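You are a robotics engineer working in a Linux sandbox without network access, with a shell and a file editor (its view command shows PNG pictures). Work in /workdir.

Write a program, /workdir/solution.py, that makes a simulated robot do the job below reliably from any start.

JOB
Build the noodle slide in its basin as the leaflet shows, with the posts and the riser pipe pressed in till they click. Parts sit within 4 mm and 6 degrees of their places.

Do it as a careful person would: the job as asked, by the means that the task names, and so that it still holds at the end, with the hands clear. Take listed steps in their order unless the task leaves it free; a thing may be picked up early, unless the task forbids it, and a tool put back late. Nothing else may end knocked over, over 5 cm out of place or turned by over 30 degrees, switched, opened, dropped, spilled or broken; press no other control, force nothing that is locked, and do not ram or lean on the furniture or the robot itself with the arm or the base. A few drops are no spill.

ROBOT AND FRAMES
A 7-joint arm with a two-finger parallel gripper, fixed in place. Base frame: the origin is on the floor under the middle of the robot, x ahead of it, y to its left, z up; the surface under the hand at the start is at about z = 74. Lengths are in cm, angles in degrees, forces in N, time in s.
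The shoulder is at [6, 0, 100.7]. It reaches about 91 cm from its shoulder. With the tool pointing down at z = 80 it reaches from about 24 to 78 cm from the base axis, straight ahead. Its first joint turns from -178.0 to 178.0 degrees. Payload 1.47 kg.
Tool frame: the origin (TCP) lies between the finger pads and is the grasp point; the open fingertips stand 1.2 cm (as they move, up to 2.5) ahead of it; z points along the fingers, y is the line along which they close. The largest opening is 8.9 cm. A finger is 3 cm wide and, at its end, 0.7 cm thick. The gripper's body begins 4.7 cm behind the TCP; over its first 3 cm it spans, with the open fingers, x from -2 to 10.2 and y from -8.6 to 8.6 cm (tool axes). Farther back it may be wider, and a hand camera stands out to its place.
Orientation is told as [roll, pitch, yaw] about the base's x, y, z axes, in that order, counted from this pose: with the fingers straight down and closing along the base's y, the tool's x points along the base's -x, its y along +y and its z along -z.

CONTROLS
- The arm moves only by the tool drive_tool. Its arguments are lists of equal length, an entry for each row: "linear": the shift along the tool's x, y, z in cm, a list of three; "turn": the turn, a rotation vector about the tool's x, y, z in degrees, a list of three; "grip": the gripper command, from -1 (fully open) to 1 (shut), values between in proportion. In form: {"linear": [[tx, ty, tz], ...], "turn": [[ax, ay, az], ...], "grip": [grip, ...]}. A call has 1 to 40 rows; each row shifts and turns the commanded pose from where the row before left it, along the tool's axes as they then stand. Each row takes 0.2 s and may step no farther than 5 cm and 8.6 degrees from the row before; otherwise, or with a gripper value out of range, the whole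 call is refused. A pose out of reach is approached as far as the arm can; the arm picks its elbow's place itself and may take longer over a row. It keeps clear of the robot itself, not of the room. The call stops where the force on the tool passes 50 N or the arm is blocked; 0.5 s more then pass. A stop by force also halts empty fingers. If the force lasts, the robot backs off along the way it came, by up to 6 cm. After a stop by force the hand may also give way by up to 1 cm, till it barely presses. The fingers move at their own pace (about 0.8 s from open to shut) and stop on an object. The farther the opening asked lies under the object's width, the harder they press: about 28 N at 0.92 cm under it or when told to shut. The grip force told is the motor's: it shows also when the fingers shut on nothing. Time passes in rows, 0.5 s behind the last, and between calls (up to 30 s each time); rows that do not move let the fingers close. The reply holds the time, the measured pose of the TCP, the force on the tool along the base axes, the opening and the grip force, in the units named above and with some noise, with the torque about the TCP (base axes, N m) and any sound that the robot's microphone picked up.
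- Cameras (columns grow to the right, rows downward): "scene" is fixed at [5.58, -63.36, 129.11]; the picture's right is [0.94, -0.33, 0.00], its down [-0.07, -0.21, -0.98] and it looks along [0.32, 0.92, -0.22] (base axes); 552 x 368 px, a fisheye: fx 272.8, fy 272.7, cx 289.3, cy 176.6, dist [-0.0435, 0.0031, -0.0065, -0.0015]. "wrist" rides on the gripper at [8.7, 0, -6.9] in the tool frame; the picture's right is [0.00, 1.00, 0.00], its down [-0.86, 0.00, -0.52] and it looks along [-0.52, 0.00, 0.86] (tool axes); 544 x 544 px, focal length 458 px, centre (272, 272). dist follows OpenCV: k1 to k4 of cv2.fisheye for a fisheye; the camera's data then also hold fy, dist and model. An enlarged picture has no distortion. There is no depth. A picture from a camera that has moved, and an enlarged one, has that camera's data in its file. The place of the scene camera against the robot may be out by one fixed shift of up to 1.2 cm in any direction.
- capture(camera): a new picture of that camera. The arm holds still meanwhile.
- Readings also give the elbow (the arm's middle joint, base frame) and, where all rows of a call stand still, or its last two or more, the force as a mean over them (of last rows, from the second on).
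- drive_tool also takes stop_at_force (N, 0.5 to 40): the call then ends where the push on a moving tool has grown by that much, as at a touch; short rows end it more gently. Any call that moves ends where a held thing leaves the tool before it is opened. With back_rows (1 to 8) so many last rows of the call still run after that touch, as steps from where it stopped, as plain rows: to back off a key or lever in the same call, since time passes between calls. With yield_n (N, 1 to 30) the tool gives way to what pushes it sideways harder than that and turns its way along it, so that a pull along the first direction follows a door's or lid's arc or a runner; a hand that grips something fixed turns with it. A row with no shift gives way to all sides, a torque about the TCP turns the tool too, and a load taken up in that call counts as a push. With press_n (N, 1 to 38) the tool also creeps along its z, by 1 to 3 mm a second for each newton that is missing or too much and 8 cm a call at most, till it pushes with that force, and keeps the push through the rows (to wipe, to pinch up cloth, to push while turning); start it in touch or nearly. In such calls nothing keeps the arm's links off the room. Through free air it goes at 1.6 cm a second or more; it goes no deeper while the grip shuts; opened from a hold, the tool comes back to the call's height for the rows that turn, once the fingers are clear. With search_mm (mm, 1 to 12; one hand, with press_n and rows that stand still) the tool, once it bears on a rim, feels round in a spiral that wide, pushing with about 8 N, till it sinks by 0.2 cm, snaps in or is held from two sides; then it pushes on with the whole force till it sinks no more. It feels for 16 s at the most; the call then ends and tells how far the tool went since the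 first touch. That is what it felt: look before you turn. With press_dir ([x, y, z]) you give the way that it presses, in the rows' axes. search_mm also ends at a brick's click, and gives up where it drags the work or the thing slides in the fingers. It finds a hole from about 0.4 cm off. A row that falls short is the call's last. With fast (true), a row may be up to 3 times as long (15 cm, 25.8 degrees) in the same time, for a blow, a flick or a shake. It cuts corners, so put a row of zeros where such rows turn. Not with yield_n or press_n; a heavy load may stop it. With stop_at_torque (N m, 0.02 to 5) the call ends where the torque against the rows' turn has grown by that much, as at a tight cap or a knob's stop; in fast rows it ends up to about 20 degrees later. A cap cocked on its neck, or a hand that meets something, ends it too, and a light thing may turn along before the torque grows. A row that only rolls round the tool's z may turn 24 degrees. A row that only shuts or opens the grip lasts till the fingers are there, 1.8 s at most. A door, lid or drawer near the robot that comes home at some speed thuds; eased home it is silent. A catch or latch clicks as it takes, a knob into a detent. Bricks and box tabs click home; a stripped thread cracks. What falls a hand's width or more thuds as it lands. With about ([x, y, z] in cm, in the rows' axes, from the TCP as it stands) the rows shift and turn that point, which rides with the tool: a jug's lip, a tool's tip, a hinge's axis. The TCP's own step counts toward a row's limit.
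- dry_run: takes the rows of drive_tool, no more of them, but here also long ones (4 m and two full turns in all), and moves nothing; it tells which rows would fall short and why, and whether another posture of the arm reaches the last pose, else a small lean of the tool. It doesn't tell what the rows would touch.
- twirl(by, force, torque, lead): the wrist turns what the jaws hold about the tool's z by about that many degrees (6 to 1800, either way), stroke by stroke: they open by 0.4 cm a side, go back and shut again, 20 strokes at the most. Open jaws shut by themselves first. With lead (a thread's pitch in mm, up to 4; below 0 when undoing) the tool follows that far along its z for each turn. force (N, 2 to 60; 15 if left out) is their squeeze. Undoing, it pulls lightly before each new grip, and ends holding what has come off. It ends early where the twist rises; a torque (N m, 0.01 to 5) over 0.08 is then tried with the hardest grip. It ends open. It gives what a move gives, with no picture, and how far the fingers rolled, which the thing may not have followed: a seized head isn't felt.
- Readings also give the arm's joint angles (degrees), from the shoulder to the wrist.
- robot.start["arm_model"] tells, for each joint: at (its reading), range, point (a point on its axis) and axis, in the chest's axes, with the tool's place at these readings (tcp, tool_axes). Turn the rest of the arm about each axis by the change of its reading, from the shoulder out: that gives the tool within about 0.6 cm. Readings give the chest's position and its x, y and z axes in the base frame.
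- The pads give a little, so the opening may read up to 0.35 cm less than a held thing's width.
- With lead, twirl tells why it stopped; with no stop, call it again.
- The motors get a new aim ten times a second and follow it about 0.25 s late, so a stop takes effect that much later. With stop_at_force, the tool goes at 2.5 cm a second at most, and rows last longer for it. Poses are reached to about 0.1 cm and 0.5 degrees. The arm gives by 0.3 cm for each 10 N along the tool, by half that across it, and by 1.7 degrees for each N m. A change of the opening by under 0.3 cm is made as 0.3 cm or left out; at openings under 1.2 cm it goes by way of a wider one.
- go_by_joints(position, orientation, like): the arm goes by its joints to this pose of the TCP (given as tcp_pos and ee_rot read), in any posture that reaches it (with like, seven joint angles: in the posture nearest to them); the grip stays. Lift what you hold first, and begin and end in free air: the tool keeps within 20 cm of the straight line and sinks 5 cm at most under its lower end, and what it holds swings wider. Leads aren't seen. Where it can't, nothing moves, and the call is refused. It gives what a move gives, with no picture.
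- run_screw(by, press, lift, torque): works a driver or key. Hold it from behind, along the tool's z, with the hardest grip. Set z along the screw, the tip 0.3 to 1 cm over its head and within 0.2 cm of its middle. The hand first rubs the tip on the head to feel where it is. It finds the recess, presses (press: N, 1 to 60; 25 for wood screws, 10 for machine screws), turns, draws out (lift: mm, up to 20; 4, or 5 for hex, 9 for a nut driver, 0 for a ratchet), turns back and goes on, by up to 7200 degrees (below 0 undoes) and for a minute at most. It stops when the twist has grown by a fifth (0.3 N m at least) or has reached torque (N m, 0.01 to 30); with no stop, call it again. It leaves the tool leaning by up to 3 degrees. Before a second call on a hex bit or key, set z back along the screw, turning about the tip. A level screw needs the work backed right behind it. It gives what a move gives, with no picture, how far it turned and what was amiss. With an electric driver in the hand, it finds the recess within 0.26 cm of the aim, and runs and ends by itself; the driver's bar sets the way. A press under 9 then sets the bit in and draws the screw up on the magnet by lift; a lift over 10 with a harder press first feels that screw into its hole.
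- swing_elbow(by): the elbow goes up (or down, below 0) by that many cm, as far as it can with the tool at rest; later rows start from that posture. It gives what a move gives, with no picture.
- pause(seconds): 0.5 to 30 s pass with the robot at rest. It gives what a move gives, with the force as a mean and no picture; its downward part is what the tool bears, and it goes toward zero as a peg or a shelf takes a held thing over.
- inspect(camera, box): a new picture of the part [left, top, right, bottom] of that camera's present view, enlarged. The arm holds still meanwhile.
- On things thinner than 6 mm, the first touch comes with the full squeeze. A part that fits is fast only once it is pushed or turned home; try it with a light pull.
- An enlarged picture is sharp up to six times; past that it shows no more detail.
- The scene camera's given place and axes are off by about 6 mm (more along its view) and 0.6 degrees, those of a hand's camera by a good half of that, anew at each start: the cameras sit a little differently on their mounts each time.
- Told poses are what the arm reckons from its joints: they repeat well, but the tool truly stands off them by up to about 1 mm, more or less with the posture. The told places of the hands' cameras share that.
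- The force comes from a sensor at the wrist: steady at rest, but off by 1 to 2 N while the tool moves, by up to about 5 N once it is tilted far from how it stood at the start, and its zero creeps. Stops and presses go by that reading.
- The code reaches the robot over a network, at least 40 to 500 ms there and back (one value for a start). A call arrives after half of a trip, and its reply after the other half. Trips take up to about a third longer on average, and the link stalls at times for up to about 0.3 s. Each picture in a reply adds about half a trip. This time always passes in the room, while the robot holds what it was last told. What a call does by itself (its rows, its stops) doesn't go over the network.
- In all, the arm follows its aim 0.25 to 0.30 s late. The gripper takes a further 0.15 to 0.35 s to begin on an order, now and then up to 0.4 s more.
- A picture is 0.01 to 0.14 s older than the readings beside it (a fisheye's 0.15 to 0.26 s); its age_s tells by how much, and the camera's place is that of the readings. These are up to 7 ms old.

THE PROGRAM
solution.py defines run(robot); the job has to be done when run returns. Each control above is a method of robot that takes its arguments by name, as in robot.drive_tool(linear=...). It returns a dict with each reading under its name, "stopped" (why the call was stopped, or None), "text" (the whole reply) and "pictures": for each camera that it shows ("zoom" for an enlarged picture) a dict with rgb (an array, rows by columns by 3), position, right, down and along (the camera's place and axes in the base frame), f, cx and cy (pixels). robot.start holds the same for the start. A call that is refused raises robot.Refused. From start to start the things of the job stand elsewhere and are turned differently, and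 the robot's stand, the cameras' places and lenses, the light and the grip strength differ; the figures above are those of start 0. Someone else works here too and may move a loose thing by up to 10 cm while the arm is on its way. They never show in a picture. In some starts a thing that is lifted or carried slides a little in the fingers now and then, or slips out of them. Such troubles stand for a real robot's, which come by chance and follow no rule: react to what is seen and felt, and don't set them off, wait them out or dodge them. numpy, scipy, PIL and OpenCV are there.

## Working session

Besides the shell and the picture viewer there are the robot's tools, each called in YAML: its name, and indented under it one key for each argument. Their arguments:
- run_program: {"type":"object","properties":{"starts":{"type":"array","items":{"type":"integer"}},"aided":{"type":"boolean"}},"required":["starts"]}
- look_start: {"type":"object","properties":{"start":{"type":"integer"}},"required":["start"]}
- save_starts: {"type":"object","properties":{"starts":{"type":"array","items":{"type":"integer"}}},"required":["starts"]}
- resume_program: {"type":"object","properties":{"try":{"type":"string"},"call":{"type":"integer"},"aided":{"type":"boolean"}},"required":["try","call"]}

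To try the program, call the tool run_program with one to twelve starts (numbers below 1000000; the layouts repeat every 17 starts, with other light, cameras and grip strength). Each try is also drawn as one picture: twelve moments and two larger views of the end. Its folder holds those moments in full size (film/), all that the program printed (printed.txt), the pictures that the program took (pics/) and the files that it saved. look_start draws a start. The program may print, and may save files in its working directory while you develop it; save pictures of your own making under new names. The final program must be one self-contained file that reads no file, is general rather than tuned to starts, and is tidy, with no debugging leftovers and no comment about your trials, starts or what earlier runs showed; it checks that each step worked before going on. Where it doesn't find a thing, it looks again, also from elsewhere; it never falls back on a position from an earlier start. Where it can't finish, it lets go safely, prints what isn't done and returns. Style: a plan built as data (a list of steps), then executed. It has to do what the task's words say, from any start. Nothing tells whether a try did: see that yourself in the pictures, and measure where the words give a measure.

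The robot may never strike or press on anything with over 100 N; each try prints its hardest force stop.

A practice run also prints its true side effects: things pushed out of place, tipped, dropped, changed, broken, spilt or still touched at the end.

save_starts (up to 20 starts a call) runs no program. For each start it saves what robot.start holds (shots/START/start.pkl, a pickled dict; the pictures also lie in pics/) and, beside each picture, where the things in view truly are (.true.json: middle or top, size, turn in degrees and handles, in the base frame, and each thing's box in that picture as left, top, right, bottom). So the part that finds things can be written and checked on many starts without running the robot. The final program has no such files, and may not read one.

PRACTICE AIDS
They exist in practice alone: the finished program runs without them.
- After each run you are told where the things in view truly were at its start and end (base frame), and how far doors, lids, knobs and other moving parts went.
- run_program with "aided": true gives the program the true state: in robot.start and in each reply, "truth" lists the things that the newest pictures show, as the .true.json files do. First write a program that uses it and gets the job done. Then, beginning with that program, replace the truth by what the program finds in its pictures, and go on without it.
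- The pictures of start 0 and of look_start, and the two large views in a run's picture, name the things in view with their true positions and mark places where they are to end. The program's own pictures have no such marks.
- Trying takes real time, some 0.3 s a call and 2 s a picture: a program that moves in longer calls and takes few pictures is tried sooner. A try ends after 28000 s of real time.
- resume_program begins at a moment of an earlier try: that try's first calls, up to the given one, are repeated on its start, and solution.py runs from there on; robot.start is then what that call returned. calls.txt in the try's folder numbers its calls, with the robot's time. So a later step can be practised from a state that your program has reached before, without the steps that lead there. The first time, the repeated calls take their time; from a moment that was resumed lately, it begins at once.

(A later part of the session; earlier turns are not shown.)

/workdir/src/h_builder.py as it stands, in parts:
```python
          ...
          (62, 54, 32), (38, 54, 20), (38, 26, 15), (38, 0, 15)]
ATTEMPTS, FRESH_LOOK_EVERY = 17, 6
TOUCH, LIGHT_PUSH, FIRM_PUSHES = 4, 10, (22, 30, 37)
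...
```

```bash
cd /workdir && sed -i 's/^ATTEMPTS, FRESH_LOOK_EVERY = 17, 6/ATTEMPTS, FRESH_LOOK_EVERY = 35, 6/' src/h_builder.py && ./build.sh final && diff solution.py dev/final_041.py; cat src/d_vision.py | grep -vE '^\s*(log\(|dev_picture\()'
```

```text
1555c1555
< ATTEMPTS, FRESH_LOOK_EVERY = 35, 6
---
> ATTEMPTS, FRESH_LOOK_EVERY = 17, 6


# ---------------------------------------------------------------- pictures

HUES = [(WOOD, [(0.18, -0.12), (0.29, -0.27), (0.38, -0.46)]), (TAN, [(0.15, -0.29), (0.32, -0.8)]),
        (PALE, [(0, -0.22), (0.03, -0.52)]), (GREY, [(0.06, -0.09), (-0.02, 0.04), (0.09, 0)]),
        (GREEN, [(-0.17, -0.25), (-0.5, -0.8), (-0.1, -1.0)]), (BLUE, [(-0.2, 0.24), (-0.7, 0.5)]),
        (RED, [(0.5, -0.1), (0.6, -0.55), (1.1, -0.6)])]
AGREES = np.eye(9, dtype=bool)
AGREES[DARK, GREY] = True
EXCUSES = {("rack", GREEN): 1, ("riser", WOOD): 0.75, ("long chute", TAN): 0.75, ("short chute", TAN): 0.75}
PIXEL = 0.35
MAP_CORNER, MAP_SIZE = np.array([10.0, -66.0]), (260, 440)
ON_TABLE, ANY_POSE = (3, 3, 0, 0, 0, 20), (3, 3, 1, 15, 15, 20)


@lru_cache
def hue_table():
    """The nearest colour for each log(R/G), log(B/G) from -1.28 in steps of 0.01."""
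    lines = [(colour, np.linspace(a, b, 30)) for colour, line in HUES for a, b in zip(line, line[1:])]
    grid = np.moveaxis(np.mgrid[:256, :256], 0, 2) / 100 - 1.28
    nearest = cKDTree(np.concatenate([line for _, line in lines])).query(grid)[1]
    return np.array([colour for colour, _ in lines], np.uint8)[nearest // 30]


def hues(rgb):
    logs = np.log(rgb + 4.0)
    return logs[..., ::2] - logs[..., 1:2]


def own_colours(shape):
    return AGREES[np.unique(shape.colours)].any(0)


@dataclass
class Optics:
    """What is learnt about the camera: how it sits on its mount, and the hue of white."""
    mount: np.ndarray = field(default_factory=lambda: np.zeros(6))
    white: tuple = (0.0, 0.0)


class View:
    """One picture of the wrist camera, with the fingers that hide part of it."""

    def __init__(self, picture, hand, opening, optics):
        self.rgb, self.focal, self.optics, self.hand = picture["rgb"], picture["f"], optics, hand
        self.centre, self.size = np.array([picture["cx"], picture["cy"]]) - 0.5, np.array(self.rgb.shape[1::-1])
        axes = np.c_[picture["right"], picture["down"], picture["along"]]
        self.told = pose(picture["position"], Rotation.from_matrix(axes).as_matrix())
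        self.fingers = []
        for box in hand_boxes(opening)[:3]:
            low, high = box[:3] - (0.2, 0.12, 0), box[3:] + 0.2
            shape = apply(pose((low + high) / 2 * [1, 1, 0]), block(*(high - low)[:2] / 2, low[2], high[2]))
            for grid in (shape[:, ::2], shape[:, ::2] * [1, -1, 1]):
                quads = np.stack([grid[:-1, :-1], grid[:-1, 1:], grid[1:, 1:], grid[1:, :-1]], 2)
                self.fingers.append(apply(hand, quads[:, :, [0, 1, 2, 0, 2, 3]].reshape(-1, 3, 3)))
        self.fingers = np.concatenate(self.fingers)
        self.kept = {}

    def _keep(self, key, make):
        if key not in self.kept:
            self.kept[key] = make()

    @property
    def eye(self):
        return self._keep(self.optics.mount.tobytes(), lambda: self.told @ twist(self.optics.mount))

    def blurred(self, sigma):
        return self._keep(sigma, lambda: cv2.GaussianBlur(self.rgb.astype(np.float32), (0, 0), sigma))

    @property
    def colours(self):
        def classify():
            image = self.blurred(0.7)
            index = np.clip((hues(image) - self.optics.white + 1.285) * 100, 0, 255).astype(int)
            colours = hue_table()[index[..., 0], index[..., 1]]
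            around = cv2.resize(cv2.medianBlur(self.rgb[::8, ::8, 1].copy(), 31), colours.shape[::-1])
            colours[np.isin(colours, (GREY, WOOD)) & (image[..., 1] < 0.45 * around)] = DARK
            return colours
        return self._keep(self.optics.white, classify)

    def local(self, points):
        return (points - self.eye[:3, 3]) @ self.eye[:3, :3]

    def project(self, points):
        local = self.local(points)
        return local[..., :2] / np.maximum(local[..., 2:], 0.5) * self.focal + self.centre

    def within(self, pixels, margin=4):
        return ((pixels > margin) & (pixels < self.size - 1 - margin)).all(-1)

    def may_show(self, thing):
        local = self.local(thing.middle)
        return abs(local[:2]).max() < 0.6 * local[2] + 1.2 * thing.shape.radius

    def facing(self, thing):
        """The thing's corners, and which of its faces are turned to the camera."""
        shape, T = thing.shape, thing.pose
        toward = apply(inv(T), self.eye[:3, 3]) - shape.corners[shape.faces[:, 0]]
        return apply(T, shape.corners), (shape.normals * toward).sum(1) > 0

    def triangles(self, things):
        found = [np.zeros((0, 3, 3))]
        for thing in filter(self.may_show, things):
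            corners, front = self.facing(thing)
            found.append(corners[thing.shape.faces[front]])
        return np.concatenate(found)

    def covered(self, pixels, depths, triangles):
        """Which of these pixels have a triangle nearer than their depth."""
        depth = self.local(triangles)[..., 2]
        flat = self.project(triangles).astype(np.float32)
        low, high = flat.min(1), flat.max(1)
        near = ((depth > 0.5).all(1) & (high > pixels.min(0, initial=1e4)).all(1)
                & (low < pixels.max(0, initial=-1)).all(1))
        flat, depth, low, high, (u, v) = flat[near], depth[near], low[near].T, high[near].T, pixels.T[..., None]
        i, j = np.nonzero((u > low[0]) & (u < high[0]) & (v > low[1]) & (v < high[1]))
        a, b = (np.roll(flat[j] - pixels[i, None], k, 1) for k in (-1, -2))
        share = a[..., 0] * b[..., 1] - a[..., 1] * b[..., 0]
        share /= share.sum(1, keepdims=True) + 1e-12
        hit = (share >= 0).all(1) & ((share / depth[j]).sum(1) * (depths[i] - 0.1) > 1)
        return np.bincount(i[hit], minlength=len(pixels)) > 0

    def visible(self, points, triangles):
        pixels = self.project(points)
        seen = self.within(pixels)
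        seen[seen] = ~self.covered(pixels[seen], self.local(points[seen])[:, 2], np.r_[triangles, self.fingers])
        return seen

    def outline(self, thing, others):
        """Points on the thing's visible edges: place, pixel, outward normal, weight, and whether on its contour."""
        shape, (corners, front) = thing.shape, self.facing(thing)
        one, other = front[shape.beside].T
        drawn = np.flatnonzero((one != other) | (shape.sharp & one))
        ends = self.project(corners)[shape.edges[drawn]]
        length = norm(ends[:, 1] - ends[:, 0], axis=1) + 1e-6
        spacing = max(5.0, min(length.sum(), 2e4) / 1200)
        count = np.clip(np.ceil(length / spacing), 1, 200).astype(int)
        k = np.repeat(np.arange(len(drawn)), count)
        along = ((np.arange(len(k)) - (np.cumsum(count) - count)[k] + 0.5) / count[k])[:, None]
        points = corners[shape.edges[drawn[k], 0]] * (1 - along) + corners[shape.edges[drawn[k], 1]] * along
        own = corners[shape.faces[front]]
        seen = self.visible(points, np.r_[own, others])
        points, k = points[seen], k[seen]
        pixels, edge = self.project(points), drawn[k]
        normals = (ends[k, 1] - ends[k, 0])[:, ::-1] * [1, -1] / length[k, None]
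        face = np.where(one[edge], *shape.beside[edge].T)
        inward = self.project(corners[shape.faces[face]].mean(1)) - pixels
        normals *= np.where((inward * normals).sum(1) > 0, -1, 1)[:, None]
        contour = one[edge] != other[edge]
        contour[contour] = ~self.covered((pixels + 2 * normals)[contour], np.full(contour.sum(), 1e3), own)
        return points, pixels, normals, (length / count)[k] / spacing, contour

    def edge_profiles(self, shape, pixels, normals, contour, offsets):
        """Along each normal: the picture's slope, and how much a place looks like the shape's contour."""
        step = offsets[1] - offsets[0]
        offsets = np.r_[offsets[0] - step, offsets, offsets[-1] + step]
        where = (pixels[:, None] + offsets[:, None] * normals[:, None]).astype(np.float32)
        side = (1.5 * normals[:, None, ::-1] * [1, -1]).astype(np.float32)

        def slope(image):
            line = sum(cv2.remap(image, where + k * side, None, cv2.INTER_CUBIC, borderMode=cv2.BORDER_REPLICATE)
                       for k in (-1, 0, 1))
            return (line[:, :-2] - line[:, 2:]) / (6 * step)

        own = np.c_[own_colours(shape), own_colours(shape) & (np.arange(9) != GREY)].astype(np.float32)
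        own = self._keep((shape, self.optics.white), lambda: cv2.blur(own[self.colours], (5, 5)))
        return (norm(slope(self.blurred(max(0.7, round(step, 1)))), axis=2),
                np.clip(5 * slope(own).max(2), 0, 1) * contour[:, None])

    def nearest_edges(self, shape, pixels, normals, contour, reach):
        """How far along each normal the picture has its nearest clear edge, and how far that is to be trusted."""
        offsets = np.arange(-reach - 0.5, reach + 0.6, 0.5)
        slope, border = self.edge_profiles(shape, pixels, normals, contour, offsets)
        before, here, after = slope[:, :-2], slope[:, 1:-1], slope[:, 2:]
        score = ((here >= after) & (here > before)) * here / (here + 6) * (1 + border[:, 1:-1])
        best = np.arange(len(pixels)), (score * np.exp(-0.5 * (offsets[1:-1] / (0.55 * reach)) ** 2)).argmax(1)
        between = np.clip(0.5 * (before - after)[best] / ((before - 2 * here + after)[best] - 1e-6), -0.5, 0.5)
        return offsets[1:-1][best[1]] + 0.5 * between, (score[best] > 0) * here[best] ** 2 / (here[best] ** 2 + 16)

    def skin(self, thing, others, count=300):
        """The pixels of some visible points of the thing, their own colours, and the share of the thing they show."""
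        shape, (corners, front) = thing.shape, self.facing(thing)
        chosen = np.flatnonzero(front[shape.point_faces])[:count]
        points, faces = apply(thing.pose, shape.points[chosen]), shape.point_faces[chosen]
        rays = self.eye[:3, 3] - points
        squarely = (shape.normals[faces] @ thing.pose[:3, :3].T * rays).sum(1) > 0.3 * norm(rays, axis=1)
        points, faces = points[squarely], faces[squarely]
        bare = ~self.covered(self.project(points), self.local(points)[:, 2], corners[shape.faces[front]])
        seen = bare & self.visible(points, others)
        pixels = self.project(points[seen]).round().astype(int)
        return pixels, shape.colours[faces[seen]], seen.sum() / max(bare.sum(), 1)


# ---------------------------------------------------------------- fitting shapes to pictures

def best_jump(slopes, tables, weights, spread, so_far, reach):
    """The change of pose, by random search, that lays most outline points on strong edges."""
    random, row = np.random.default_rng(0), np.arange(len(tables))
    best = np.zeros((1, 6))
    for count, width, share in ((1500, 0.55, 1), (400, 0.2, 1), (500, 0.55, 0.3), (300, 0.1, 1), (300, 0.4, 0.3),
                                (200, 0.05, 1)):
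        steps = random.normal(size=(count, 6)) * (random.random((count, 6)) < share) * np.minimum(reach, 2 * spread)
        tried = np.unique(np.r_[best, best[random.integers(len(best), size=count)] + width * steps].round(3), axis=0)
        column = np.clip(tried @ slopes.T + tables.shape[1] / 2, 0, tables.shape[1] - 1).astype(int)
        doubt = 0.004 * np.minimum(((tried + so_far) / spread) ** 2, 9).sum(1)
        best = tried[np.argsort(doubt - tables[row, column] @ weights / weights.sum())[:10]]
    return best[0]


def fit(thing, views, others, freedom=ON_TABLE, search=(), frame=None, calibrate=False):
    """A copy of the thing, moved till its edges lie on those in the pictures.

    freedom: how far it may be off along and about the axes of the frame (by default the base's, at its middle).
    search: the widths of the coarse searches that come before the fine fit.
    calibrate: let the camera's mount move too.
    """
    frame = pose(thing.middle) if frame is None else frame
    views = [view for view in views if view.may_show(thing)]
    hiding = [view.triangles(others) for view in views]
    spread = np.r_[freedom, calibrate * np.array([0.3, 0.3, 0.5, 0.4, 0.4, 0.4])] + 1e-6
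    moved, start = np.zeros(6), thing.pose
    thing = Thing(thing.kind, start)
    fine = [(0, pixels) for pixels in (3, 2, 1.5) * (1 + calibrate)]
    for reach, span in [(reach, 0) for reach in search] + fine:
        rows = []
        for view, triangles in zip(views, hiding):
            points, pixels, normals, weight, contour = view.outline(thing, triangles)
            if len(points) < 5:
                continue
            local = view.local(points)
            pull = view.focal / local[:, 2:] * np.c_[normals, -(normals * local[:, :2]).sum(1) / local[:, 2]]
            framed = pull @ view.eye[:3, :3].T @ frame[:3, :3]
            slopes = np.c_[framed, np.radians(np.cross(apply(inv(frame), points) - moved[:3], framed)),
                           -pull, -np.radians(np.cross(local, pull))]
            if reach:
                step = max(0.6, reach * view.focal / np.median(local[:, 2]) / 14)
                slope, border = view.edge_profiles(thing.shape, pixels, normals, contour, step * np.arange(-20, 21))
                table = slope / (slope + 8) * (1 + border)
                table[:, [0, -1]] = table.mean(1, keepdims=True)
                rows.append((slopes[:, :6] / step, table, weight))
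            else:
                offset, trust = view.nearest_edges(thing.shape, pixels, normals, contour, span)
                rows.append((slopes, offset, weight * trust))
        if not rows:
            break
        slopes, found, weights = map(np.concatenate, zip(*rows))
        if reach:
            some = slice(None, None, len(slopes) // 600 + 1)
            change = best_jump(slopes[some], found[some], weights[some], spread[:6], moved,
                               np.repeat([reach, min(25, np.degrees(reach / thing.shape.radius))], 3))
        else:
            so_far, scale, change = np.r_[moved, views[0].optics.mount], max(0.4, span / 4), np.zeros(12)
            for _ in range(6):
                weighted = slopes.T * weights / (1 + ((found - slopes @ change) / scale) ** 2) / 1.2 ** 2
                change = np.linalg.solve(weighted @ slopes + np.diag(spread ** -2),
                                         weighted @ found - (spread > 1e-5) * so_far / spread ** 2)
            if calibrate:
                views[0].optics.mount = views[0].optics.mount + change[6:]
        moved = np.r_[moved[:3] + change[:3], untwist(twist(change[:6]) @ twist(moved))[3:]]
        thing.local = frame @ twist(moved) @ inv(frame) @ start
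    return thing


@dataclass
class Evidence:
    """How much of a thing the best view shows, and the shares of its colours, edges and contour that are borne out."""
    seen: float = 0.0
    colour: float = 0.0
    edges: float = 0.0
    contour: float = 0.0

    @property
    def score(self):
        return self.colour * (2 * self.edges + self.contour) / 3


def evidence(thing, views, others):
    rows = []
    for view in (view for view in views if view.may_show(thing)):
        triangles = view.triangles(others)
        spots, colours, share = view.skin(thing, triangles)
        _, pixels, normals, weight, contour = view.outline(thing, triangles)
        if share < 0.1 or len(pixels) < 5:
            continue
        seen = view.colours[spots[:, 1], spots[:, 0]]
        right = np.maximum(AGREES[colours, seen], [EXCUSES.get((thing.kind, one), 0.5 * (one == DARK)) for one in seen])
        offset, trust = view.nearest_edges(thing.shape, pixels, normals, contour, 3)
        border = view.edge_profiles(thing.shape, pixels, normals, contour, np.arange(-2, 2.1))[1].max(1)
        rows.append((share, right.mean(), np.average(trust * np.exp(-(offset / 1.3) ** 2), weights=weight),
                     border @ weight / max(contour @ weight, 1)))
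    if not rows:
        return Evidence()
    shares, *measures = np.transpose(rows)
    return Evidence(shares.max(), *np.average(measures, 1, shares ** 2))


def ends_show(chute, view, others):
    """Whether the picture has a chute's ends where they should be."""
    points, pixels, normals, weight, contour = view.outline(chute, view.triangles(others))
    ends = contour & (abs(apply(inv(chute.pose), points)[:, 0]) > chute.shape.high[0] - 0.25)
    if not ends.any():
        return False
    border = view.edge_profiles(chute.shape, pixels, normals, contour, np.arange(-4, 4.1))[1].max(1)
    return np.average(border, weights=weight * ends) > 0.25


def unexplained(view, known):
    """The picture's colours without the fingers and the things that are known."""
    colours = view.colours.copy()
    for thing in [None] + known:
        mask = np.zeros_like(colours)
        triangles = view.fingers if thing is None else view.triangles([thing])
        for triangle in view.project(triangles[(view.local(triangles)[..., 2] > 0.5).all(1)]):
            cv2.fillConvexPoly(mask, triangle.round().astype(np.int32), 1)
        mask = cv2.dilate(mask, np.ones((7, 7))) > 0
        if thing is not None and thing.kind != "leaflet":
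            mask &= own_colours(thing.shape)[colours]
        colours[mask] = UNSEEN
    return colours


def table_map(view, known):
    """The unexplained colours, laid onto the table."""
    grid = np.moveaxis(np.mgrid[:MAP_SIZE[0], :MAP_SIZE[1]], 0, 2) * PIXEL + MAP_CORNER
    where = view.project(np.dstack([grid, np.full(MAP_SIZE, TABLE)])).astype(np.float32)
    return cv2.remap(unexplained(view, known), where, None, cv2.INTER_NEAREST, borderValue=UNSEEN)


def template(thing, eye):
    """The thing's colours as the eye would see them on the table map, and the map's index of their corner."""
    points = apply(thing.pose, thing.shape.points)
    order = np.argsort(points[:, 2])
    rays = points[order] - eye
    cells = ((eye[:2] + rays[:, :2] * (TABLE - eye[2]) / np.minimum(rays[:, 2:], -8) - MAP_CORNER) / PIXEL).round()
    corner = cells.min(0).astype(int) - 3
    cells = cells.astype(int) - corner
    colours = np.zeros(cells.max(0) + 4, np.uint8)
    colours[cells[:, 0], cells[:, 1]] = thing.shape.colours[thing.shape.point_faces[order]]
    size = 3 if thing.kind != "leaflet" else 7
    return np.where(colours, colours, cv2.morphologyEx(colours, cv2.MORPH_CLOSE, np.ones((size, size)),
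                                                       borderType=cv2.BORDER_CONSTANT, borderValue=0)), corner


def telling(kind, colours):
    """Where these colours hint at a thing of this kind."""
    vague = (DARK, GREY) if kind == "dish" else DARK
    return (own_colours(SHAPES[kind])[colours] & ~np.isin(colours, vague)).astype(np.uint8)


def guesses_on_table(kind, view, flat, turns):
    """Likely poses of a thing of this kind, each with a score, from the patches of its colour on a table map."""
    shape, eye, found = SHAPES[kind], view.eye[:3, 3], []
    own, unseen = own_colours(shape)[flat], flat == UNSEEN
    marks = cv2.morphologyEx(telling(kind, flat), cv2.MORPH_CLOSE, np.ones((3, 3)))
    _, _, patches, middles = cv2.connectedComponentsWithStats(marks)
    footprint = np.prod(np.sort(shape.high - shape.low)[1:]) / PIXEL ** 2
    layers = {colour: np.where(unseen, 0, AGREES[colour][flat] * 1.0 + own * 0.6 - 0.6).astype(np.float32)
              for colour in np.unique(shape.colours)}
    layers[WOOD] = -(own & (flat != DARK)).astype(np.float32)
    layers = np.stack(list(layers.values()), 2), list(layers)
    for patch, middle in zip(patches[1:], middles[1:]):
        if not (0.06 if kind in ("dish", "screen") else 0.2) * footprint < patch[4] < 30 * footprint:
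            continue
        spot = np.r_[middle[::-1] * PIXEL + MAP_CORNER, TABLE]
        for turn in turns:
            rest = shape.resting(turn)
            height = apply(rest, shape.middle)[2]
            place = spot + (eye - spot) * [1, 1, 0] * height / (eye[2] - TABLE)
            whole = 1 if kind in ROUND and abs(turn[2, 2]) > 0.9 else 180 if kind in RODS else 360
            matches = []
            for yaw in range(-50, 60, 10) if kind == "leaflet" else range(0, whole, 10):
                thing = Thing(kind, pose(place) @ about(Z, yaw) @ rest)
                colours, corner = template(thing, eye)
                ring = (cv2.dilate(colours, np.ones((7, 7))) > 0) & (colours == 0)
                shares = np.sqrt(np.bincount(colours[colours > 0], minlength=UNSEEN) + 1e-9)
                weights = np.stack([ring / ring.sum() if colour == WOOD else
                                    (colours == colour) / (shares[colour] * shares.sum())
                                    for colour in layers[1]], 2).astype(np.float32)
                play = np.maximum(abs(patch[[3, 2]] - colours.shape + 6) // 2 + 5, min(colours.shape) // 4)
                low, size = corner - play, colours.shape + 2 * play
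                window = cv2.warpAffine(layers[0], np.float32([[1, 0, -low[1]], [0, 1, -low[0]]]),
                                        (int(size[1]), int(size[0])))
                _, score, _, at = cv2.minMaxLoc(cv2.matchTemplate(window, weights, cv2.TM_CCORR))
                slide = (at[::-1] - play) * PIXEL * (1 - height / (eye[2] - TABLE))
                matches.append((score, Thing(kind, shift(*slide) @ thing.pose)))
            found += [match for match, before, after in zip(matches, matches[-1:] + matches, matches[1:] + matches[:1])
                      if match[0] >= max(before[0], after[0], 0.2)]
    return found


def guesses_anywhere(kind, views, known, table):
    """Likely poses of a thing that may lean on others, each with a score, by a random search for its colours."""
    shape, random = SHAPES[kind], np.random.default_rng(0)
    points, faces = shape.points[:90] - shape.middle, shape.point_faces[:90]
    outward = points / shape.points.var(0)
    outward /= norm(outward, axis=1)[:, None]
    maps = [np.pad(unexplained(view, known)[1:-1, 1:-1], 1, constant_values=UNSEEN) for view in views]
    worth = np.where(own_colours(shape), 0.6, -1.0) * (np.arange(9) != UNSEEN)

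    def colours_at(view, colours, spots):
        u, v = np.moveaxis(np.clip(view.project(spots), 0, view.size - 1).round().astype(int), -1, 0)
        return colours[v, u]

    def rate(places, turns):
        back = turns.transpose(0, 2, 1)
        spots, normals, total = places[:, None] + points @ back, shape.normals[faces] @ back, 0
        for view, colours in zip(views, maps):
            toward = view.eye[:3, 3] - places
            facing = np.einsum("ijk,ik->ij", normals, toward / norm(toward, axis=1)[:, None])
            inside = colours_at(view, colours, spots)
            outside = colours_at(view, colours, spots + 0.7 * outward @ back)
            total += (worth[inside] + 0.5 * (facing > 0) * AGREES[shape.colours[faces], inside]
                      - 0.45 * (worth[outside] > 0) * (worth[inside] > 0)).mean(1)
        lowest = spots[..., 2].min(1) - TABLE
        return total / len(views) + np.minimum(lowest, 0) / 2 - 0.003 * lowest

    seeds = []
    for view, colours in zip(views, maps):
        marks = colours == DARK if kind == "screen" else telling(kind, colours)
        pixels = np.argwhere(cv2.morphologyEx(marks.astype(np.uint8), cv2.MORPH_OPEN, np.ones((4, 4))))[:, ::-1]
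        if len(pixels):
            rays = np.c_[(random.choice(pixels, 20000) - view.centre) / view.focal, np.ones(20000)] @ view.eye[:3, :3].T
            heights = TABLE + 22 * random.random((20000, 1)) ** 2
            seeds.append(view.eye[:3, 3] + rays * (heights - view.eye[2, 3]) / np.minimum(rays[:, 2:], -0.1))
    seeds = np.concatenate(seeds + [np.zeros((0, 3))])
    seeds = seeds[sum(worth[colours_at(view, colours, seeds)] for view, colours in zip(views, maps)) > 1]
    seeds = seeds[((seeds[:, :2] > table[0]) & (seeds[:, :2] < table[1])).all(1)]
    if not len(seeds):
        return []
    turns = Rotation.random(4000, random_state=0).as_matrix()
    places = random.choice(seeds, 4000) - np.einsum("ijk,ik->ij", turns, random.choice(points, 4000))
    scores = rate(places, turns)
    for count, step in zip(np.geomspace(600, 120, 16).astype(int), np.geomspace(1, 0.12, 16)):
        kept = np.argsort(-scores)[:count]
        places, turns, scores = places[kept], turns[kept], scores[kept]
        for _ in range(5):
            moved = places + random.normal(0, 0.7 * step, (count, 3))
            turned = turns @ Rotation.from_rotvec(random.normal(0, step / (shape.high - shape.low)[[2, 0, 0]].clip(2),
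                                                                (count, 3))).as_matrix()
            rated = rate(moved, turned)
            better = rated > scores
            places[better], turns[better], scores[better] = moved[better], turned[better], rated[better]
    return [(score, Thing(kind, pose(place, turn) @ pose(-shape.middle)))
            for score, place, turn in zip(scores, places, turns)]


def same_pose(a, b, distance, degrees):
    """Whether two things of one kind lie alike, as far as their symmetry lets one tell."""
    if a.kind in ROUND:
        turned = angle(a.pose[:3, 2], b.pose[:3, 2])
        turned = min(turned, 180 - turned) if a.kind in ENDS_ALIKE else turned
    else:
        turned = apart(a.pose, b.pose)[1]
    return norm(a.middle - b.middle) < distance and turned < degrees
```

```bash
cd /workdir; ls; wc -l solution.py; diff solution.py dev/final_041.py
```

```text
build.sh
dev
pics
runs
shots
solution.py
src
start0
2076 solution.py
1555c1555
< ATTEMPTS, FRESH_LOOK_EVERY = 35, 6
---
> ATTEMPTS, FRESH_LOOK_EVERY = 17, 6
```

run_program:
  starts: [58,59,60,61,62,63]
  aided: false

```text
start 58: the program ran to its end; ended at 1539 s after 903 calls; force stops 0; side effects: none; picture: runs/042_start58/film.png
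truly, at the start (base frame, cm): noodle basin middle [46.5, 20.5, 76.1], turned -79.0 degrees; long chute middle [44.4, 45.2, 76.7], turned -179.0 degrees; short chute middle [37.4, 67.3, 76.5], turned 148.0 degrees; long chute middle [44.7, 52.9, 76.7], turned -176.0 degrees; relish dish middle [25.6, 35.8, 75.6], turned -149.0 degrees; relish dish middle [21.5, 54.2, 75.6], turned 35.0 degrees; pump screen middle [31.6, -21.5, 75.8], turned -45.0 degrees; pump spout middle [54.9, 63.4, 75.8], turned 165.0 degrees; noodle strainer middle [38.7, -8.9, 76.2], turned -88.0 degrees; short post middle [42.3, -28.1, 75.0], turned -32.0 degrees; short post middle [60.9, -7.3, 75.0], turned 155.0 degrees; medium post middle [48.1, -17.5, 80.0], turned -90.0 degrees; medium post middle [53.3, -5.0, 80.0], turned -90.0 degrees; tall post middle [53.3, -10.0, 82.3], turned -90.0 degrees; tall post middle [53.3, -15.0, 82.3], turned -90.0 degrees; riser pipe middle [53.3, -20.0, 83.2], turned -90.0 degrees
truly, at the end (base frame, cm): noodle basin middle [46.2, 19.9, 76.1], turned -78.0 degrees; long chute middle [40.0, 15.1, 81.8], turned 103.0 degrees; short chute middle [50.7, 8.8, 86.7], turned -168.0 degrees; long chute middle [52.9, 21.7, 91.3], turned -78.0 degrees; relish dish middle [47.6, 13.7, 79.2], turned -85.0 degrees; relish dish middle [45.4, 23.8, 79.2], turned -154.0 degrees; relish dish middle [46.5, 18.7, 79.2], turned 50.0 degrees; pump screen middle [50.2, 34.6, 76.6], turned -14.0 degrees; water pump middle [50.2, 34.6, 78.4], turned 94.0 degrees; pump spout middle [50.6, 32.8, 97.0], turned -77.0 degrees; noodle strainer middle [37.8, 29.5, 77.0], turned 72.0 degrees; medium post middle [54.1, 9.5, 80.1], turned -104.0 degrees; medium post middle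 [47.4, 8.1, 80.1], turned -167.0 degrees; tall post middle [54.1, 16.3, 82.3], turned -19.0 degrees; tall post middle [51.7, 27.0, 82.3], turned -45.0 degrees; riser pipe middle [50.2, 34.6, 88.7], turned 29.0 degrees
Trying again: the short post does not click.
Trying again: it slipped out of the fingers.
Trying again: it slipped out of the fingers.
The noodle slide is built.

start 59: the program ran to its end; ended at 1674 s after 900 calls; force stops 0; side effects: none; picture: runs/042_start59/film.png
truly, at the start (base frame, cm): noodle basin middle [42.9, 15.3, 76.1], turned -91.0 degrees; long chute middle [59.9, 30.6, 76.7], turned -90.0 degrees; short chute middle [61.6, 62.9, 76.5], turned 70.0 degrees; long chute middle [50.7, 47.5, 76.7], turned 180.0 degrees; relish dish middle [41.4, 54.6, 75.6], turned 65.0 degrees; relish dish middle [36.6, 65.7, 75.6], turned 76.0 degrees; relish dish middle [34.0, 46.0, 75.6], turned 164.0 degrees; pump screen middle [60.3, -34.3, 75.8], turned 131.0 degrees; water pump middle [66.0, -15.1, 77.6], turned -140.0 degrees; pump spout middle [44.5, 39.7, 75.8], turned -169.0 degrees; noodle strainer middle [35.5, -14.9, 76.2], turned -120.0 degrees; short post middle [59.4, 6.8, 75.0], turned -15.0 degrees; short post middle [40.6, -25.3, 75.0], turned 83.0 degrees; medium post middle [53.1, -22.5, 80.0], turned -90.0 degrees; medium post middle [58.3, -10.0, 80.0], turned -90.0 degrees; tall post middle [58.3, -15.0, 82.3], turned -90.0 degrees
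truly, at the end (base frame, cm): noodle basin middle [42.9, 15.3, 76.1], turned -91.0 degrees; long chute middle [49.9, 15.6, 91.3], turned -91.0 degrees; short chute middle [44.8, 3.5, 86.7], turned 179.0 degrees; long chute middle [35.9, 12.1, 81.8], turned 89.0 degrees; relish dish middle [42.9, 14.1, 79.2], turned 48.0 degrees; relish dish middle [42.8, 8.9, 79.2], turned -169.0 degrees; relish dish middle [43.0, 19.4, 79.2], turned 114.0 degrees; pump screen middle [50.1, 28.6, 76.6], turned 123.0 degrees; water pump middle [50.2, 28.6, 78.4], turned -71.0 degrees; pump spout middle [50.1, 26.7, 97.0], turned -92.0 degrees; noodle strainer middle [36.9, 26.6, 77.0], turned -7.0 degrees; medium post middle [48.2, 3.4, 80.1], turned -115.0 degrees; medium post middle [41.4, 3.5, 80.1], turned -175.0 degrees; tall post middle [49.8, 10.0, 82.3], turned -32.0 degrees; tall post middle [50.0, 21.0, 82.3], turned -54.0 degrees; riser pipe middle [50.2, 28.6, 88.7], turned 25.0 degrees
Trying again: the short post does not click.
Trying again: it slipped out of the fingers.
Trying again: the short post does not click.
Trying again: the short post does not click.
Trying again: it slipped out of the fingers.
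The noodle slide is built.

start 60: the program ran to its end; ended at 1399 s after 857 calls; force stops 0; side effects: none; picture: runs/042_start60/film.png
truly, at the start (base frame, cm): noodle basin middle [48.5, 15.5, 76.1], turned -88.0 degrees; long chute middle [52.3, 39.6, 76.7], turned 176.0 degrees; short chute middle [64.0, 56.4, 76.5], turned -172.0 degrees; long chute middle [50.7, 47.5, 76.7], turned 180.0 degrees; relish dish middle [31.2, 31.9, 75.6], turned -49.0 degrees; relish dish middle [32.9, 65.3, 75.6], turned -15.0 degrees; relish dish middle [28.6, 45.9, 75.6], turned -84.0 degrees; pump screen middle [32.7, -15.3, 75.8], turned -128.0 degrees; water pump middle [30.7, -26.1, 77.6], turned -78.0 degrees; pump spout middle [41.5, 62.0, 75.8], turned -156.0 degrees; noodle strainer middle [43.3, -14.5, 76.2], turned -91.0 degrees; short post middle [73.0, -17.9, 75.0], turned -159.0 degrees; short post middle [69.0, -30.3, 75.0], turned -135.0 degrees; medium post middle [54.6, -21.4, 80.0], turned -90.0 degrees; medium post middle [59.7, -8.9, 80.0], turned -90.0 degrees; tall post middle [59.8, -13.9, 82.3], turned -90.0 degrees
truly, at the end (base frame, cm): noodle basin middle [48.5, 15.5, 76.1], turned -88.0 degrees; long chute middle [41.7, 11.9, 81.8], turned 92.0 degrees; short chute middle [51.0, 3.8, 86.7], turned -178.0 degrees; long chute middle [55.5, 16.0, 91.3], turned -88.0 degrees; relish dish middle [48.8, 9.0, 79.2], turned -117.0 degrees; relish dish middle [48.6, 14.3, 79.2], turned -38.0 degrees; relish dish middle [48.4, 19.5, 79.2], turned -159.0 degrees; pump screen middle [55.0, 29.2, 76.6], turned -18.0 degrees; water pump middle [54.9, 29.2, 78.4], turned 0.0 degrees; pump spout middle [54.9, 27.3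, 97.0], turned -90.0 degrees; noodle strainer middle [41.9, 26.5, 77.0], turned -148.0 degrees; medium post middle [54.4, 3.9, 80.1], turned -109.0 degrees; medium post middle [47.6, 3.6, 80.1], turned -173.0 degrees; tall post middle [55.7, 10.5, 82.3], turned -21.0 degrees; tall post middle [55.3, 21.5, 82.3], turned -56.0 degrees; riser pipe middle [54.9, 29.2, 88.7], turned 17.0 degrees
Trying again: the screen is not seen in the fingers.
Trying again: the short post does not click.
Trying again: the short post does not click.
The noodle slide is built.

start 61: the program ran to its end; ended at 1474 s after 762 calls; force stops 0; side effects: none; picture: runs/042_start61/film.png
truly, at the start (base frame, cm): noodle basin middle [47.2, 12.4, 76.1], turned 20.0 degrees; long chute middle [50.7, 34.5, 76.7], turned 180.0 degrees; short chute middle [61.2, 59.7, 76.5], turned 108.0 degrees; long chute middle [51.6, 41.5, 76.7], turned -175.0 degrees; relish dish middle [48.6, 51.5, 75.6], turned 111.0 degrees; relish dish middle [33.4, 42.2, 75.6], turned -116.0 degrees; relish dish middle [38.7, 53.1, 75.6], turned 91.0 degrees; pump screen middle [31.3, -30.2, 75.8], turned -20.0 degrees; water pump middle [44.6, -26.4, 77.6], turned 92.0 degrees; pump spout middle [40.3, 62.4, 75.8], turned -94.0 degrees; noodle strainer middle [34.8, -15.2, 76.2], turned 117.0 degrees; short post middle [51.3, -9.7, 75.0], turned 21.0 degrees; short post middle [63.9, -21.0, 75.0], turned 144.0 degrees; medium post middle [50.8, -28.4, 80.0], turned -90.0 degrees; medium post middle [56.0, -15.9, 80.0], turned -90.0 degrees; tall post middle [56.0, -20.9, 82.3], turned -90.0 degrees
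truly, at the end (base frame, cm): noodle basin middle [47.2, 12.4, 76.1], turned 20.0 degrees; long chute middle [44.6, 18.8, 91.3], turned 20.0 degrees; short chute middle [57.6, 18.4, 86.7], turned -70.0 degrees; long chute middle [52.7, 6.9, 81.8], turned -160.0 degrees; relish dish middle [43.5, 11.1, 79.2], turned 30.0 degrees; relish dish middle [53.3, 14.6, 79.2], turned -98.0 degrees; relish dish middle [48.5, 12.8, 79.2], turned 42.0 degrees; pump screen middle [32.1, 14.5, 76.6], turned 60.0 degrees; water pump middle [32.0, 14.5, 78.4], turned 176.0 degrees; pump spout middle [33.8, 15.1, 97.0], turned 18.0 degrees; noodle strainer middle [38.8, 2.9, 77.0], turned 157.0 degrees; medium post middle [56.5, 21.5, 80.1], turned -51.0 degrees; medium post middle [58.8, 15.1, 80.1], turned -176.0 degrees; tall post middle [39.4, 17.0, 82.3], turned 30.0 degrees; tall post middle [49.8, 20.7, 82.3], turned -42.0 degrees; riser pipe middle [32.0, 14.5, 88.7], turned 5.0 degrees
Trying again: it slipped out of the fingers.
Trying again: the short post does not click.
The noodle slide is built.

start 62: the program ran to its end; ended at 1391 s after 868 calls; force stops 0; side effects: none; picture: runs/042_start62/film.png
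truly, at the start (base frame, cm): noodle basin middle [49.6, 21.7, 76.1], turned -91.0 degrees; long chute middle [50.7, 44.5, 76.7], turned 180.0 degrees; short chute middle [57.9, 60.3, 76.5], turned -174.0 degrees; long chute middle [52.4, 53.1, 76.7], turned -180.0 degrees; relish dish middle [28.6, 18.6, 75.6], turned -155.0 degrees; relish dish middle [35.8, 69.6, 75.6], turned -82.0 degrees; relish dish middle [31.7, 59.4, 75.6], turned 180.0 degrees; pump screen middle [28.7, -26.0, 75.8], turned 158.0 degrees; water pump middle [30.6, 0.7, 77.6], turned 154.0 degrees; pump spout middle [47.2, 72.1, 75.8], turned 168.0 degrees; noodle strainer middle [44.6, -30.7, 76.2], turned -101.0 degrees; short post middle [61.7, -5.9, 75.0], turned -161.0 degrees; short post middle [45.2, -4.3, 75.8], turned -89.0 degrees; medium post middle [49.1, -17.3, 80.0], turned -79.0 degrees; medium post middle [51.8, -4.0, 80.0], turned -79.0 degrees; tall post middle [52.7, -8.9, 82.3], turned -79.0 degrees
truly, at the end (base frame, cm): noodle basin middle [49.6, 21.7, 76.1], turned -91.0 degrees; long chute middle [56.7, 21.8, 91.3], turned -91.0 degrees; short chute middle [51.5, 9.9, 86.7], turned 179.0 degrees; long chute middle [42.5, 18.5, 81.8], turned 89.0 degrees; relish dish middle [49.7, 20.4, 79.2], turned -126.0 degrees; relish dish middle [49.5, 15.2, 79.2], turned -77.0 degrees; relish dish middle [49.7, 25.7, 79.2], turned 81.0 degrees; pump screen middle [57.0, 35.0, 76.6], turned -76.0 degrees; water pump middle [57.0, 35.0, 78.4], turned -172.0 degrees; pump spout middle [56.9, 33.1, 97.0], turned -92.0 degrees; noodle strainer middle [43.7, 33.0, 77.0], turned 21.0 degrees; medium post middle [54.8, 9.7, 80.1], turned -105.0 degrees; medium post middle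 [48.0, 9.9, 80.1], turned -170.0 degrees; tall post middle [56.5, 16.3, 82.3], turned -26.0 degrees; tall post middle [56.8, 27.3, 82.3], turned -63.0 degrees; riser pipe middle [57.0, 35.0, 88.7], turned 31.0 degrees
Trying again: there is no clear way.
Trying again: the short post does not click.
The noodle slide is built.

start 63: the program ran to its end; ended at 1536 s after 859 calls; force stops 0; side effects: none; picture: runs/042_start63/film.png
truly, at the start (base frame, cm): noodle basin middle [51.6, 20.5, 76.1], turned -94.0 degrees; long chute middle [61.0, 46.0, 76.7], turned 176.0 degrees; short chute middle [64.6, 64.7, 76.5], turned 89.0 degrees; long chute middle [43.1, 64.6, 76.7], turned -16.0 degrees; relish dish middle [30.2, 20.7, 75.6], turned 48.0 degrees; relish dish middle [27.9, 30.1, 75.6], turned -87.0 degrees; relish dish middle [37.7, 46.0, 75.6], turned -134.0 degrees; pump screen middle [42.2, -18.5, 75.8], turned -158.0 degrees; water pump middle [30.3, 0.2, 77.6], turned -78.0 degrees; pump spout middle [30.9, 38.2, 75.8], turned -165.0 degrees; noodle strainer middle [41.4, -6.0, 76.2], turned -94.0 degrees; short post middle [55.7, -31.9, 75.0], turned -151.0 degrees; short post middle [47.4, -17.8, 75.0], turned 164.0 degrees; medium post middle [53.1, -17.9, 80.0], turned -79.0 degrees; medium post middle [55.9, -4.7, 80.0], turned -79.0 degrees; tall post middle [56.8, -9.6, 82.3], turned -79.0 degrees
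truly, at the end (base frame, cm): noodle basin middle [51.6, 20.5, 76.1], turned -94.0 degrees; long chute middle [44.4, 17.7, 81.8], turned 85.0 degrees; short chute middle [52.8, 8.6, 86.7], turned 176.0 degrees; long chute middle [58.6, 20.2, 91.3], turned -95.0 degrees; relish dish middle [51.5, 19.4, 79.2], turned 90.0 degrees; relish dish middle [51.9, 24.5, 79.2], turned -48.0 degrees; relish dish middle [51.1, 14.2, 79.2], turned -137.0 degrees; pump screen middle [59.7, 33.4, 76.6], turned -83.0 degrees; water pump middle [59.7, 33.4, 78.4], turned -46.0 degrees; pump spout middle [59.5, 31.5, 97.0], turned -94.0 degrees; noodle strainer middle [46.4, 32.2, 77.0], turned 20.0 degrees; medium post middle [56.1, 8.3, 80.1], turned -111.0 degrees; medium post middle [49.4, 8.8, 80.1], turned -160.0 degrees; tall post middle [58.2, 14.8, 82.3], turned -26.0 degrees; tall post middle [59.0, 25.7, 82.3], turned -68.0 degrees; riser pipe middle [59.7, 33.4, 88.7], turned 24.0 degrees
Trying again: the short post does not click.
Trying again: it slipped out of the fingers.
The noodle slide is built.
```

```bash
cd /workdir; cat dev/measure.py; cat <<'EOF' | python dev/measure.py
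58: noodle basin middle [46.2, 19.9, 76.1], turned -78.0 degrees; long chute middle [40.0, 15.1, 81.8], turned 103.0 degrees; short chute middle [50.7, 8.8, 86.7], turned -168.0 degrees; long chute middle [52.9, 21.7, 91.3], turned -78.0 degrees; relish dish middle [47.6, 13.7, 79.2], turned -85.0 degrees; relish dish middle [45.4, 23.8, 79.2], turned -154.0 degrees; relish dish middle [46.5, 18.7, 79.2], turned 50.0 degrees; pump screen middle [50.2, 34.6, 76.6], turned -14.0 degrees; water pump middle [50.2, 34.6, 78.4], turned 94.0 degrees; pump spout middle [50.6, 32.8, 97.0], turned -77.0 degrees; noodle strainer middle [37.8, 29.5, 77.0], turned 72.0 degrees; medium post middle [54.1, 9.5, 80.1], turned -104.0 degrees; medium post middle [47.4, 8.1, 80.1], turned -167.0 degrees; tall post middle [54.1, 16.3, 82.3], turned -19.0 degrees; tall post middle [51.7, 27.0, 82.3], turned -45.0 degrees; riser pipe middle [50.2, 34.6, 88.7], turned 29.0 degrees
59: noodle basin middle [42.9, 15.3, 76.1], turned -91.0 degrees; long chute middle [49.9, 15.6, 91.3], turned -91.0 degrees; short chute middle [44.8, 3.5, 86.7], turned 179.0 degrees; long chute middle [35.9, 12.1, 81.8], turned 89.0 degrees; relish dish middle [42.9, 14.1, 79.2], turned 48.0 degrees; relish dish middle [42.8, 8.9, 79.2], turned -169.0 degrees; relish dish middle [43.0, 19.4, 79.2], turned 114.0 degrees; pump screen middle [50.1, 28.6, 76.6], turned 123.0 degrees; water pump middle [50.2, 28.6, 78.4], turned -71.0 degrees; pump spout middle [50.1, 26.7, 97.0], turned -92.0 degrees; noodle strainer middle [36.9, 26.6, 77.0], turned -7.0 degrees; medium post middle [48.2, 3.4, 80.1], turned -115.0 degrees; medium post middle [41.4, 3.5, 80.1], turned -175.0 degrees; tall post middle [49.8, 10.0, 82.3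], turned -32.0 degrees; tall post middle [50.0, 21.0, 82.3], turned -54.0 degrees; riser pipe middle [50.2, 28.6, 88.7], turned 25.0 degrees
60: noodle basin middle [48.5, 15.5, 76.1], turned -88.0 degrees; long chute middle [41.7, 11.9, 81.8], turned 92.0 degrees; short chute middle [51.0, 3.8, 86.7], turned -178.0 degrees; long chute middle [55.5, 16.0, 91.3], turned -88.0 degrees; relish dish middle [48.8, 9.0, 79.2], turned -117.0 degrees; relish dish middle [48.6, 14.3, 79.2], turned -38.0 degrees; relish dish middle [48.4, 19.5, 79.2], turned -159.0 degrees; pump screen middle [55.0, 29.2, 76.6], turned -18.0 degrees; water pump middle [54.9, 29.2, 78.4], turned 0.0 degrees; pump spout middle [54.9, 27.3, 97.0], turned -90.0 degrees; noodle strainer middle [41.9, 26.5, 77.0], turned -148.0 degrees; medium post middle [54.4, 3.9, 80.1], turned -109.0 degrees; medium post middle [47.6, 3.6, 80.1], turned -173.0 degrees; tall post middle [55.7, 10.5, 82.3], turned -21.0 degrees; tall post middle [55.3, 21.5, 82.3], turned -56.0 degrees; riser pipe middle [54.9, 29.2, 88.7], turned 17.0 degrees
61: noodle basin middle [47.2, 12.4, 76.1], turned 20.0 degrees; long chute middle [44.6, 18.8, 91.3], turned 20.0 degrees; short chute middle [57.6, 18.4, 86.7], turned -70.0 degrees; long chute middle [52.7, 6.9, 81.8], turned -160.0 degrees; relish dish middle [43.5, 11.1, 79.2], turned 30.0 degrees; relish dish middle [53.3, 14.6, 79.2], turned -98.0 degrees; relish dish middle [48.5, 12.8, 79.2], turned 42.0 degrees; pump screen middle [32.1, 14.5, 76.6], turned 60.0 degrees; water pump middle [32.0, 14.5, 78.4], turned 176.0 degrees; pump spout middle [33.8, 15.1, 97.0], turned 18.0 degrees; noodle strainer middle [38.8, 2.9, 77.0], turned 157.0 degrees; medium post middle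 [56.5, 21.5, 80.1], turned -51.0 degrees; medium post middle [58.8, 15.1, 80.1], turned -176.0 degrees; tall post middle [39.4, 17.0, 82.3], turned 30.0 degrees; tall post middle [49.8, 20.7, 82.3], turned -42.0 degrees; riser pipe middle [32.0, 14.5, 88.7], turned 5.0 degrees
62: noodle basin middle [49.6, 21.7, 76.1], turned -91.0 degrees; long chute middle [56.7, 21.8, 91.3], turned -91.0 degrees; short chute middle [51.5, 9.9, 86.7], turned 179.0 degrees; long chute middle [42.5, 18.5, 81.8], turned 89.0 degrees; relish dish middle [49.7, 20.4, 79.2], turned -126.0 degrees; relish dish middle [49.5, 15.2, 79.2], turned -77.0 degrees; relish dish middle [49.7, 25.7, 79.2], turned 81.0 degrees; pump screen middle [57.0, 35.0, 76.6], turned -76.0 degrees; water pump middle [57.0, 35.0, 78.4], turned -172.0 degrees; pump spout middle [56.9, 33.1, 97.0], turned -92.0 degrees; noodle strainer middle [43.7, 33.0, 77.0], turned 21.0 degrees; medium post middle [54.8, 9.7, 80.1], turned -105.0 degrees; medium post middle [48.0, 9.9, 80.1], turned -170.0 degrees; tall post middle [56.5, 16.3, 82.3], turned -26.0 degrees; tall post middle [56.8, 27.3, 82.3], turned -63.0 degrees; riser pipe middle [57.0, 35.0, 88.7], turned 31.0 degrees
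63: noodle basin middle [51.6, 20.5, 76.1], turned -94.0 degrees; long chute middle [44.4, 17.7, 81.8], turned 85.0 degrees; short chute middle [52.8, 8.6, 86.7], turned 176.0 degrees; long chute middle [58.6, 20.2, 91.3], turned -95.0 degrees; relish dish middle [51.5, 19.4, 79.2], turned 90.0 degrees; relish dish middle [51.9, 24.5, 79.2], turned -48.0 degrees; relish dish middle [51.1, 14.2, 79.2], turned -137.0 degrees; pump screen middle [59.7, 33.4, 76.6], turned -83.0 degrees; water pump middle [59.7, 33.4, 78.4], turned -46.0 degrees; pump spout middle [59.5, 31.5, 97.0], turned -94.0 degrees; noodle strainer middle [46.4, 32.2, 77.0], turned 20.0 degrees; medium post middle [56.1, 8.3, 80.1], turned -111.0 degrees; medium post middle [49.4, 8.8, 80.1], turned -160.0 degrees; tall post middle [58.2, 14.8, 82.3], turned -26.0 degrees; tall post middle [59.0, 25.7, 82.3], turned -68.0 degrees; riser pipe middle [59.7, 33.4, 88.7], turned 24.0 degrees
EOF
```

```text
"""usage: python dev/measure.py < text with 'truly, at the end' lines"""
import re
exec(open('/workdir/dev/lib.py').read())
for line in sys.stdin:
    items=[(NAMES.get(n.strip(),n.strip()),np.array(eval(m)),float(t)) for n,m,t in re.findall(r'([a-z ]+) middle (\[.*?\]), turned (\S+) deg',line)]
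    if not items: continue
    _,m,t=next(i for i in items if i[0]=='basin'); best=None
    for dy in np.linspace(-.5,.5,11):
        B=shift(*m[:2],TABLE)@about(Z,t+dy); rows=[]
        for k,c,yaw in items:
            if k=='basin': continue
            g=min((Thing(k,B@s.place) for s in PLAN if s.kind==k),key=lambda g:norm(g.middle-c))
            rows.append((norm(g.middle-c),0 if k in ROUND else abs(wrap(yaw-heading(g.pose[:3,0]))),k))
        if best is None or sum(r[0]**2 for r in rows)<sum(r[0]**2 for r in best): best=rows
    print(line[:3],len(best),'parts; worst %.2f cm (%s), %.0f deg'%(max(best)[0],max(best)[2],max(r[1] for r in best)))
58: 15 parts; worst 0.25 cm (spout), 1 deg
59: 15 parts; worst 0.28 cm (spout), 1 deg
60: 15 parts; worst 0.32 cm (spout), 2 deg
61: 15 parts; worst 0.26 cm (spout), 2 deg
62: 15 parts; worst 0.26 cm (spout), 0 deg
63: 15 parts; worst 0.26 cm (spout), 0 deg
```

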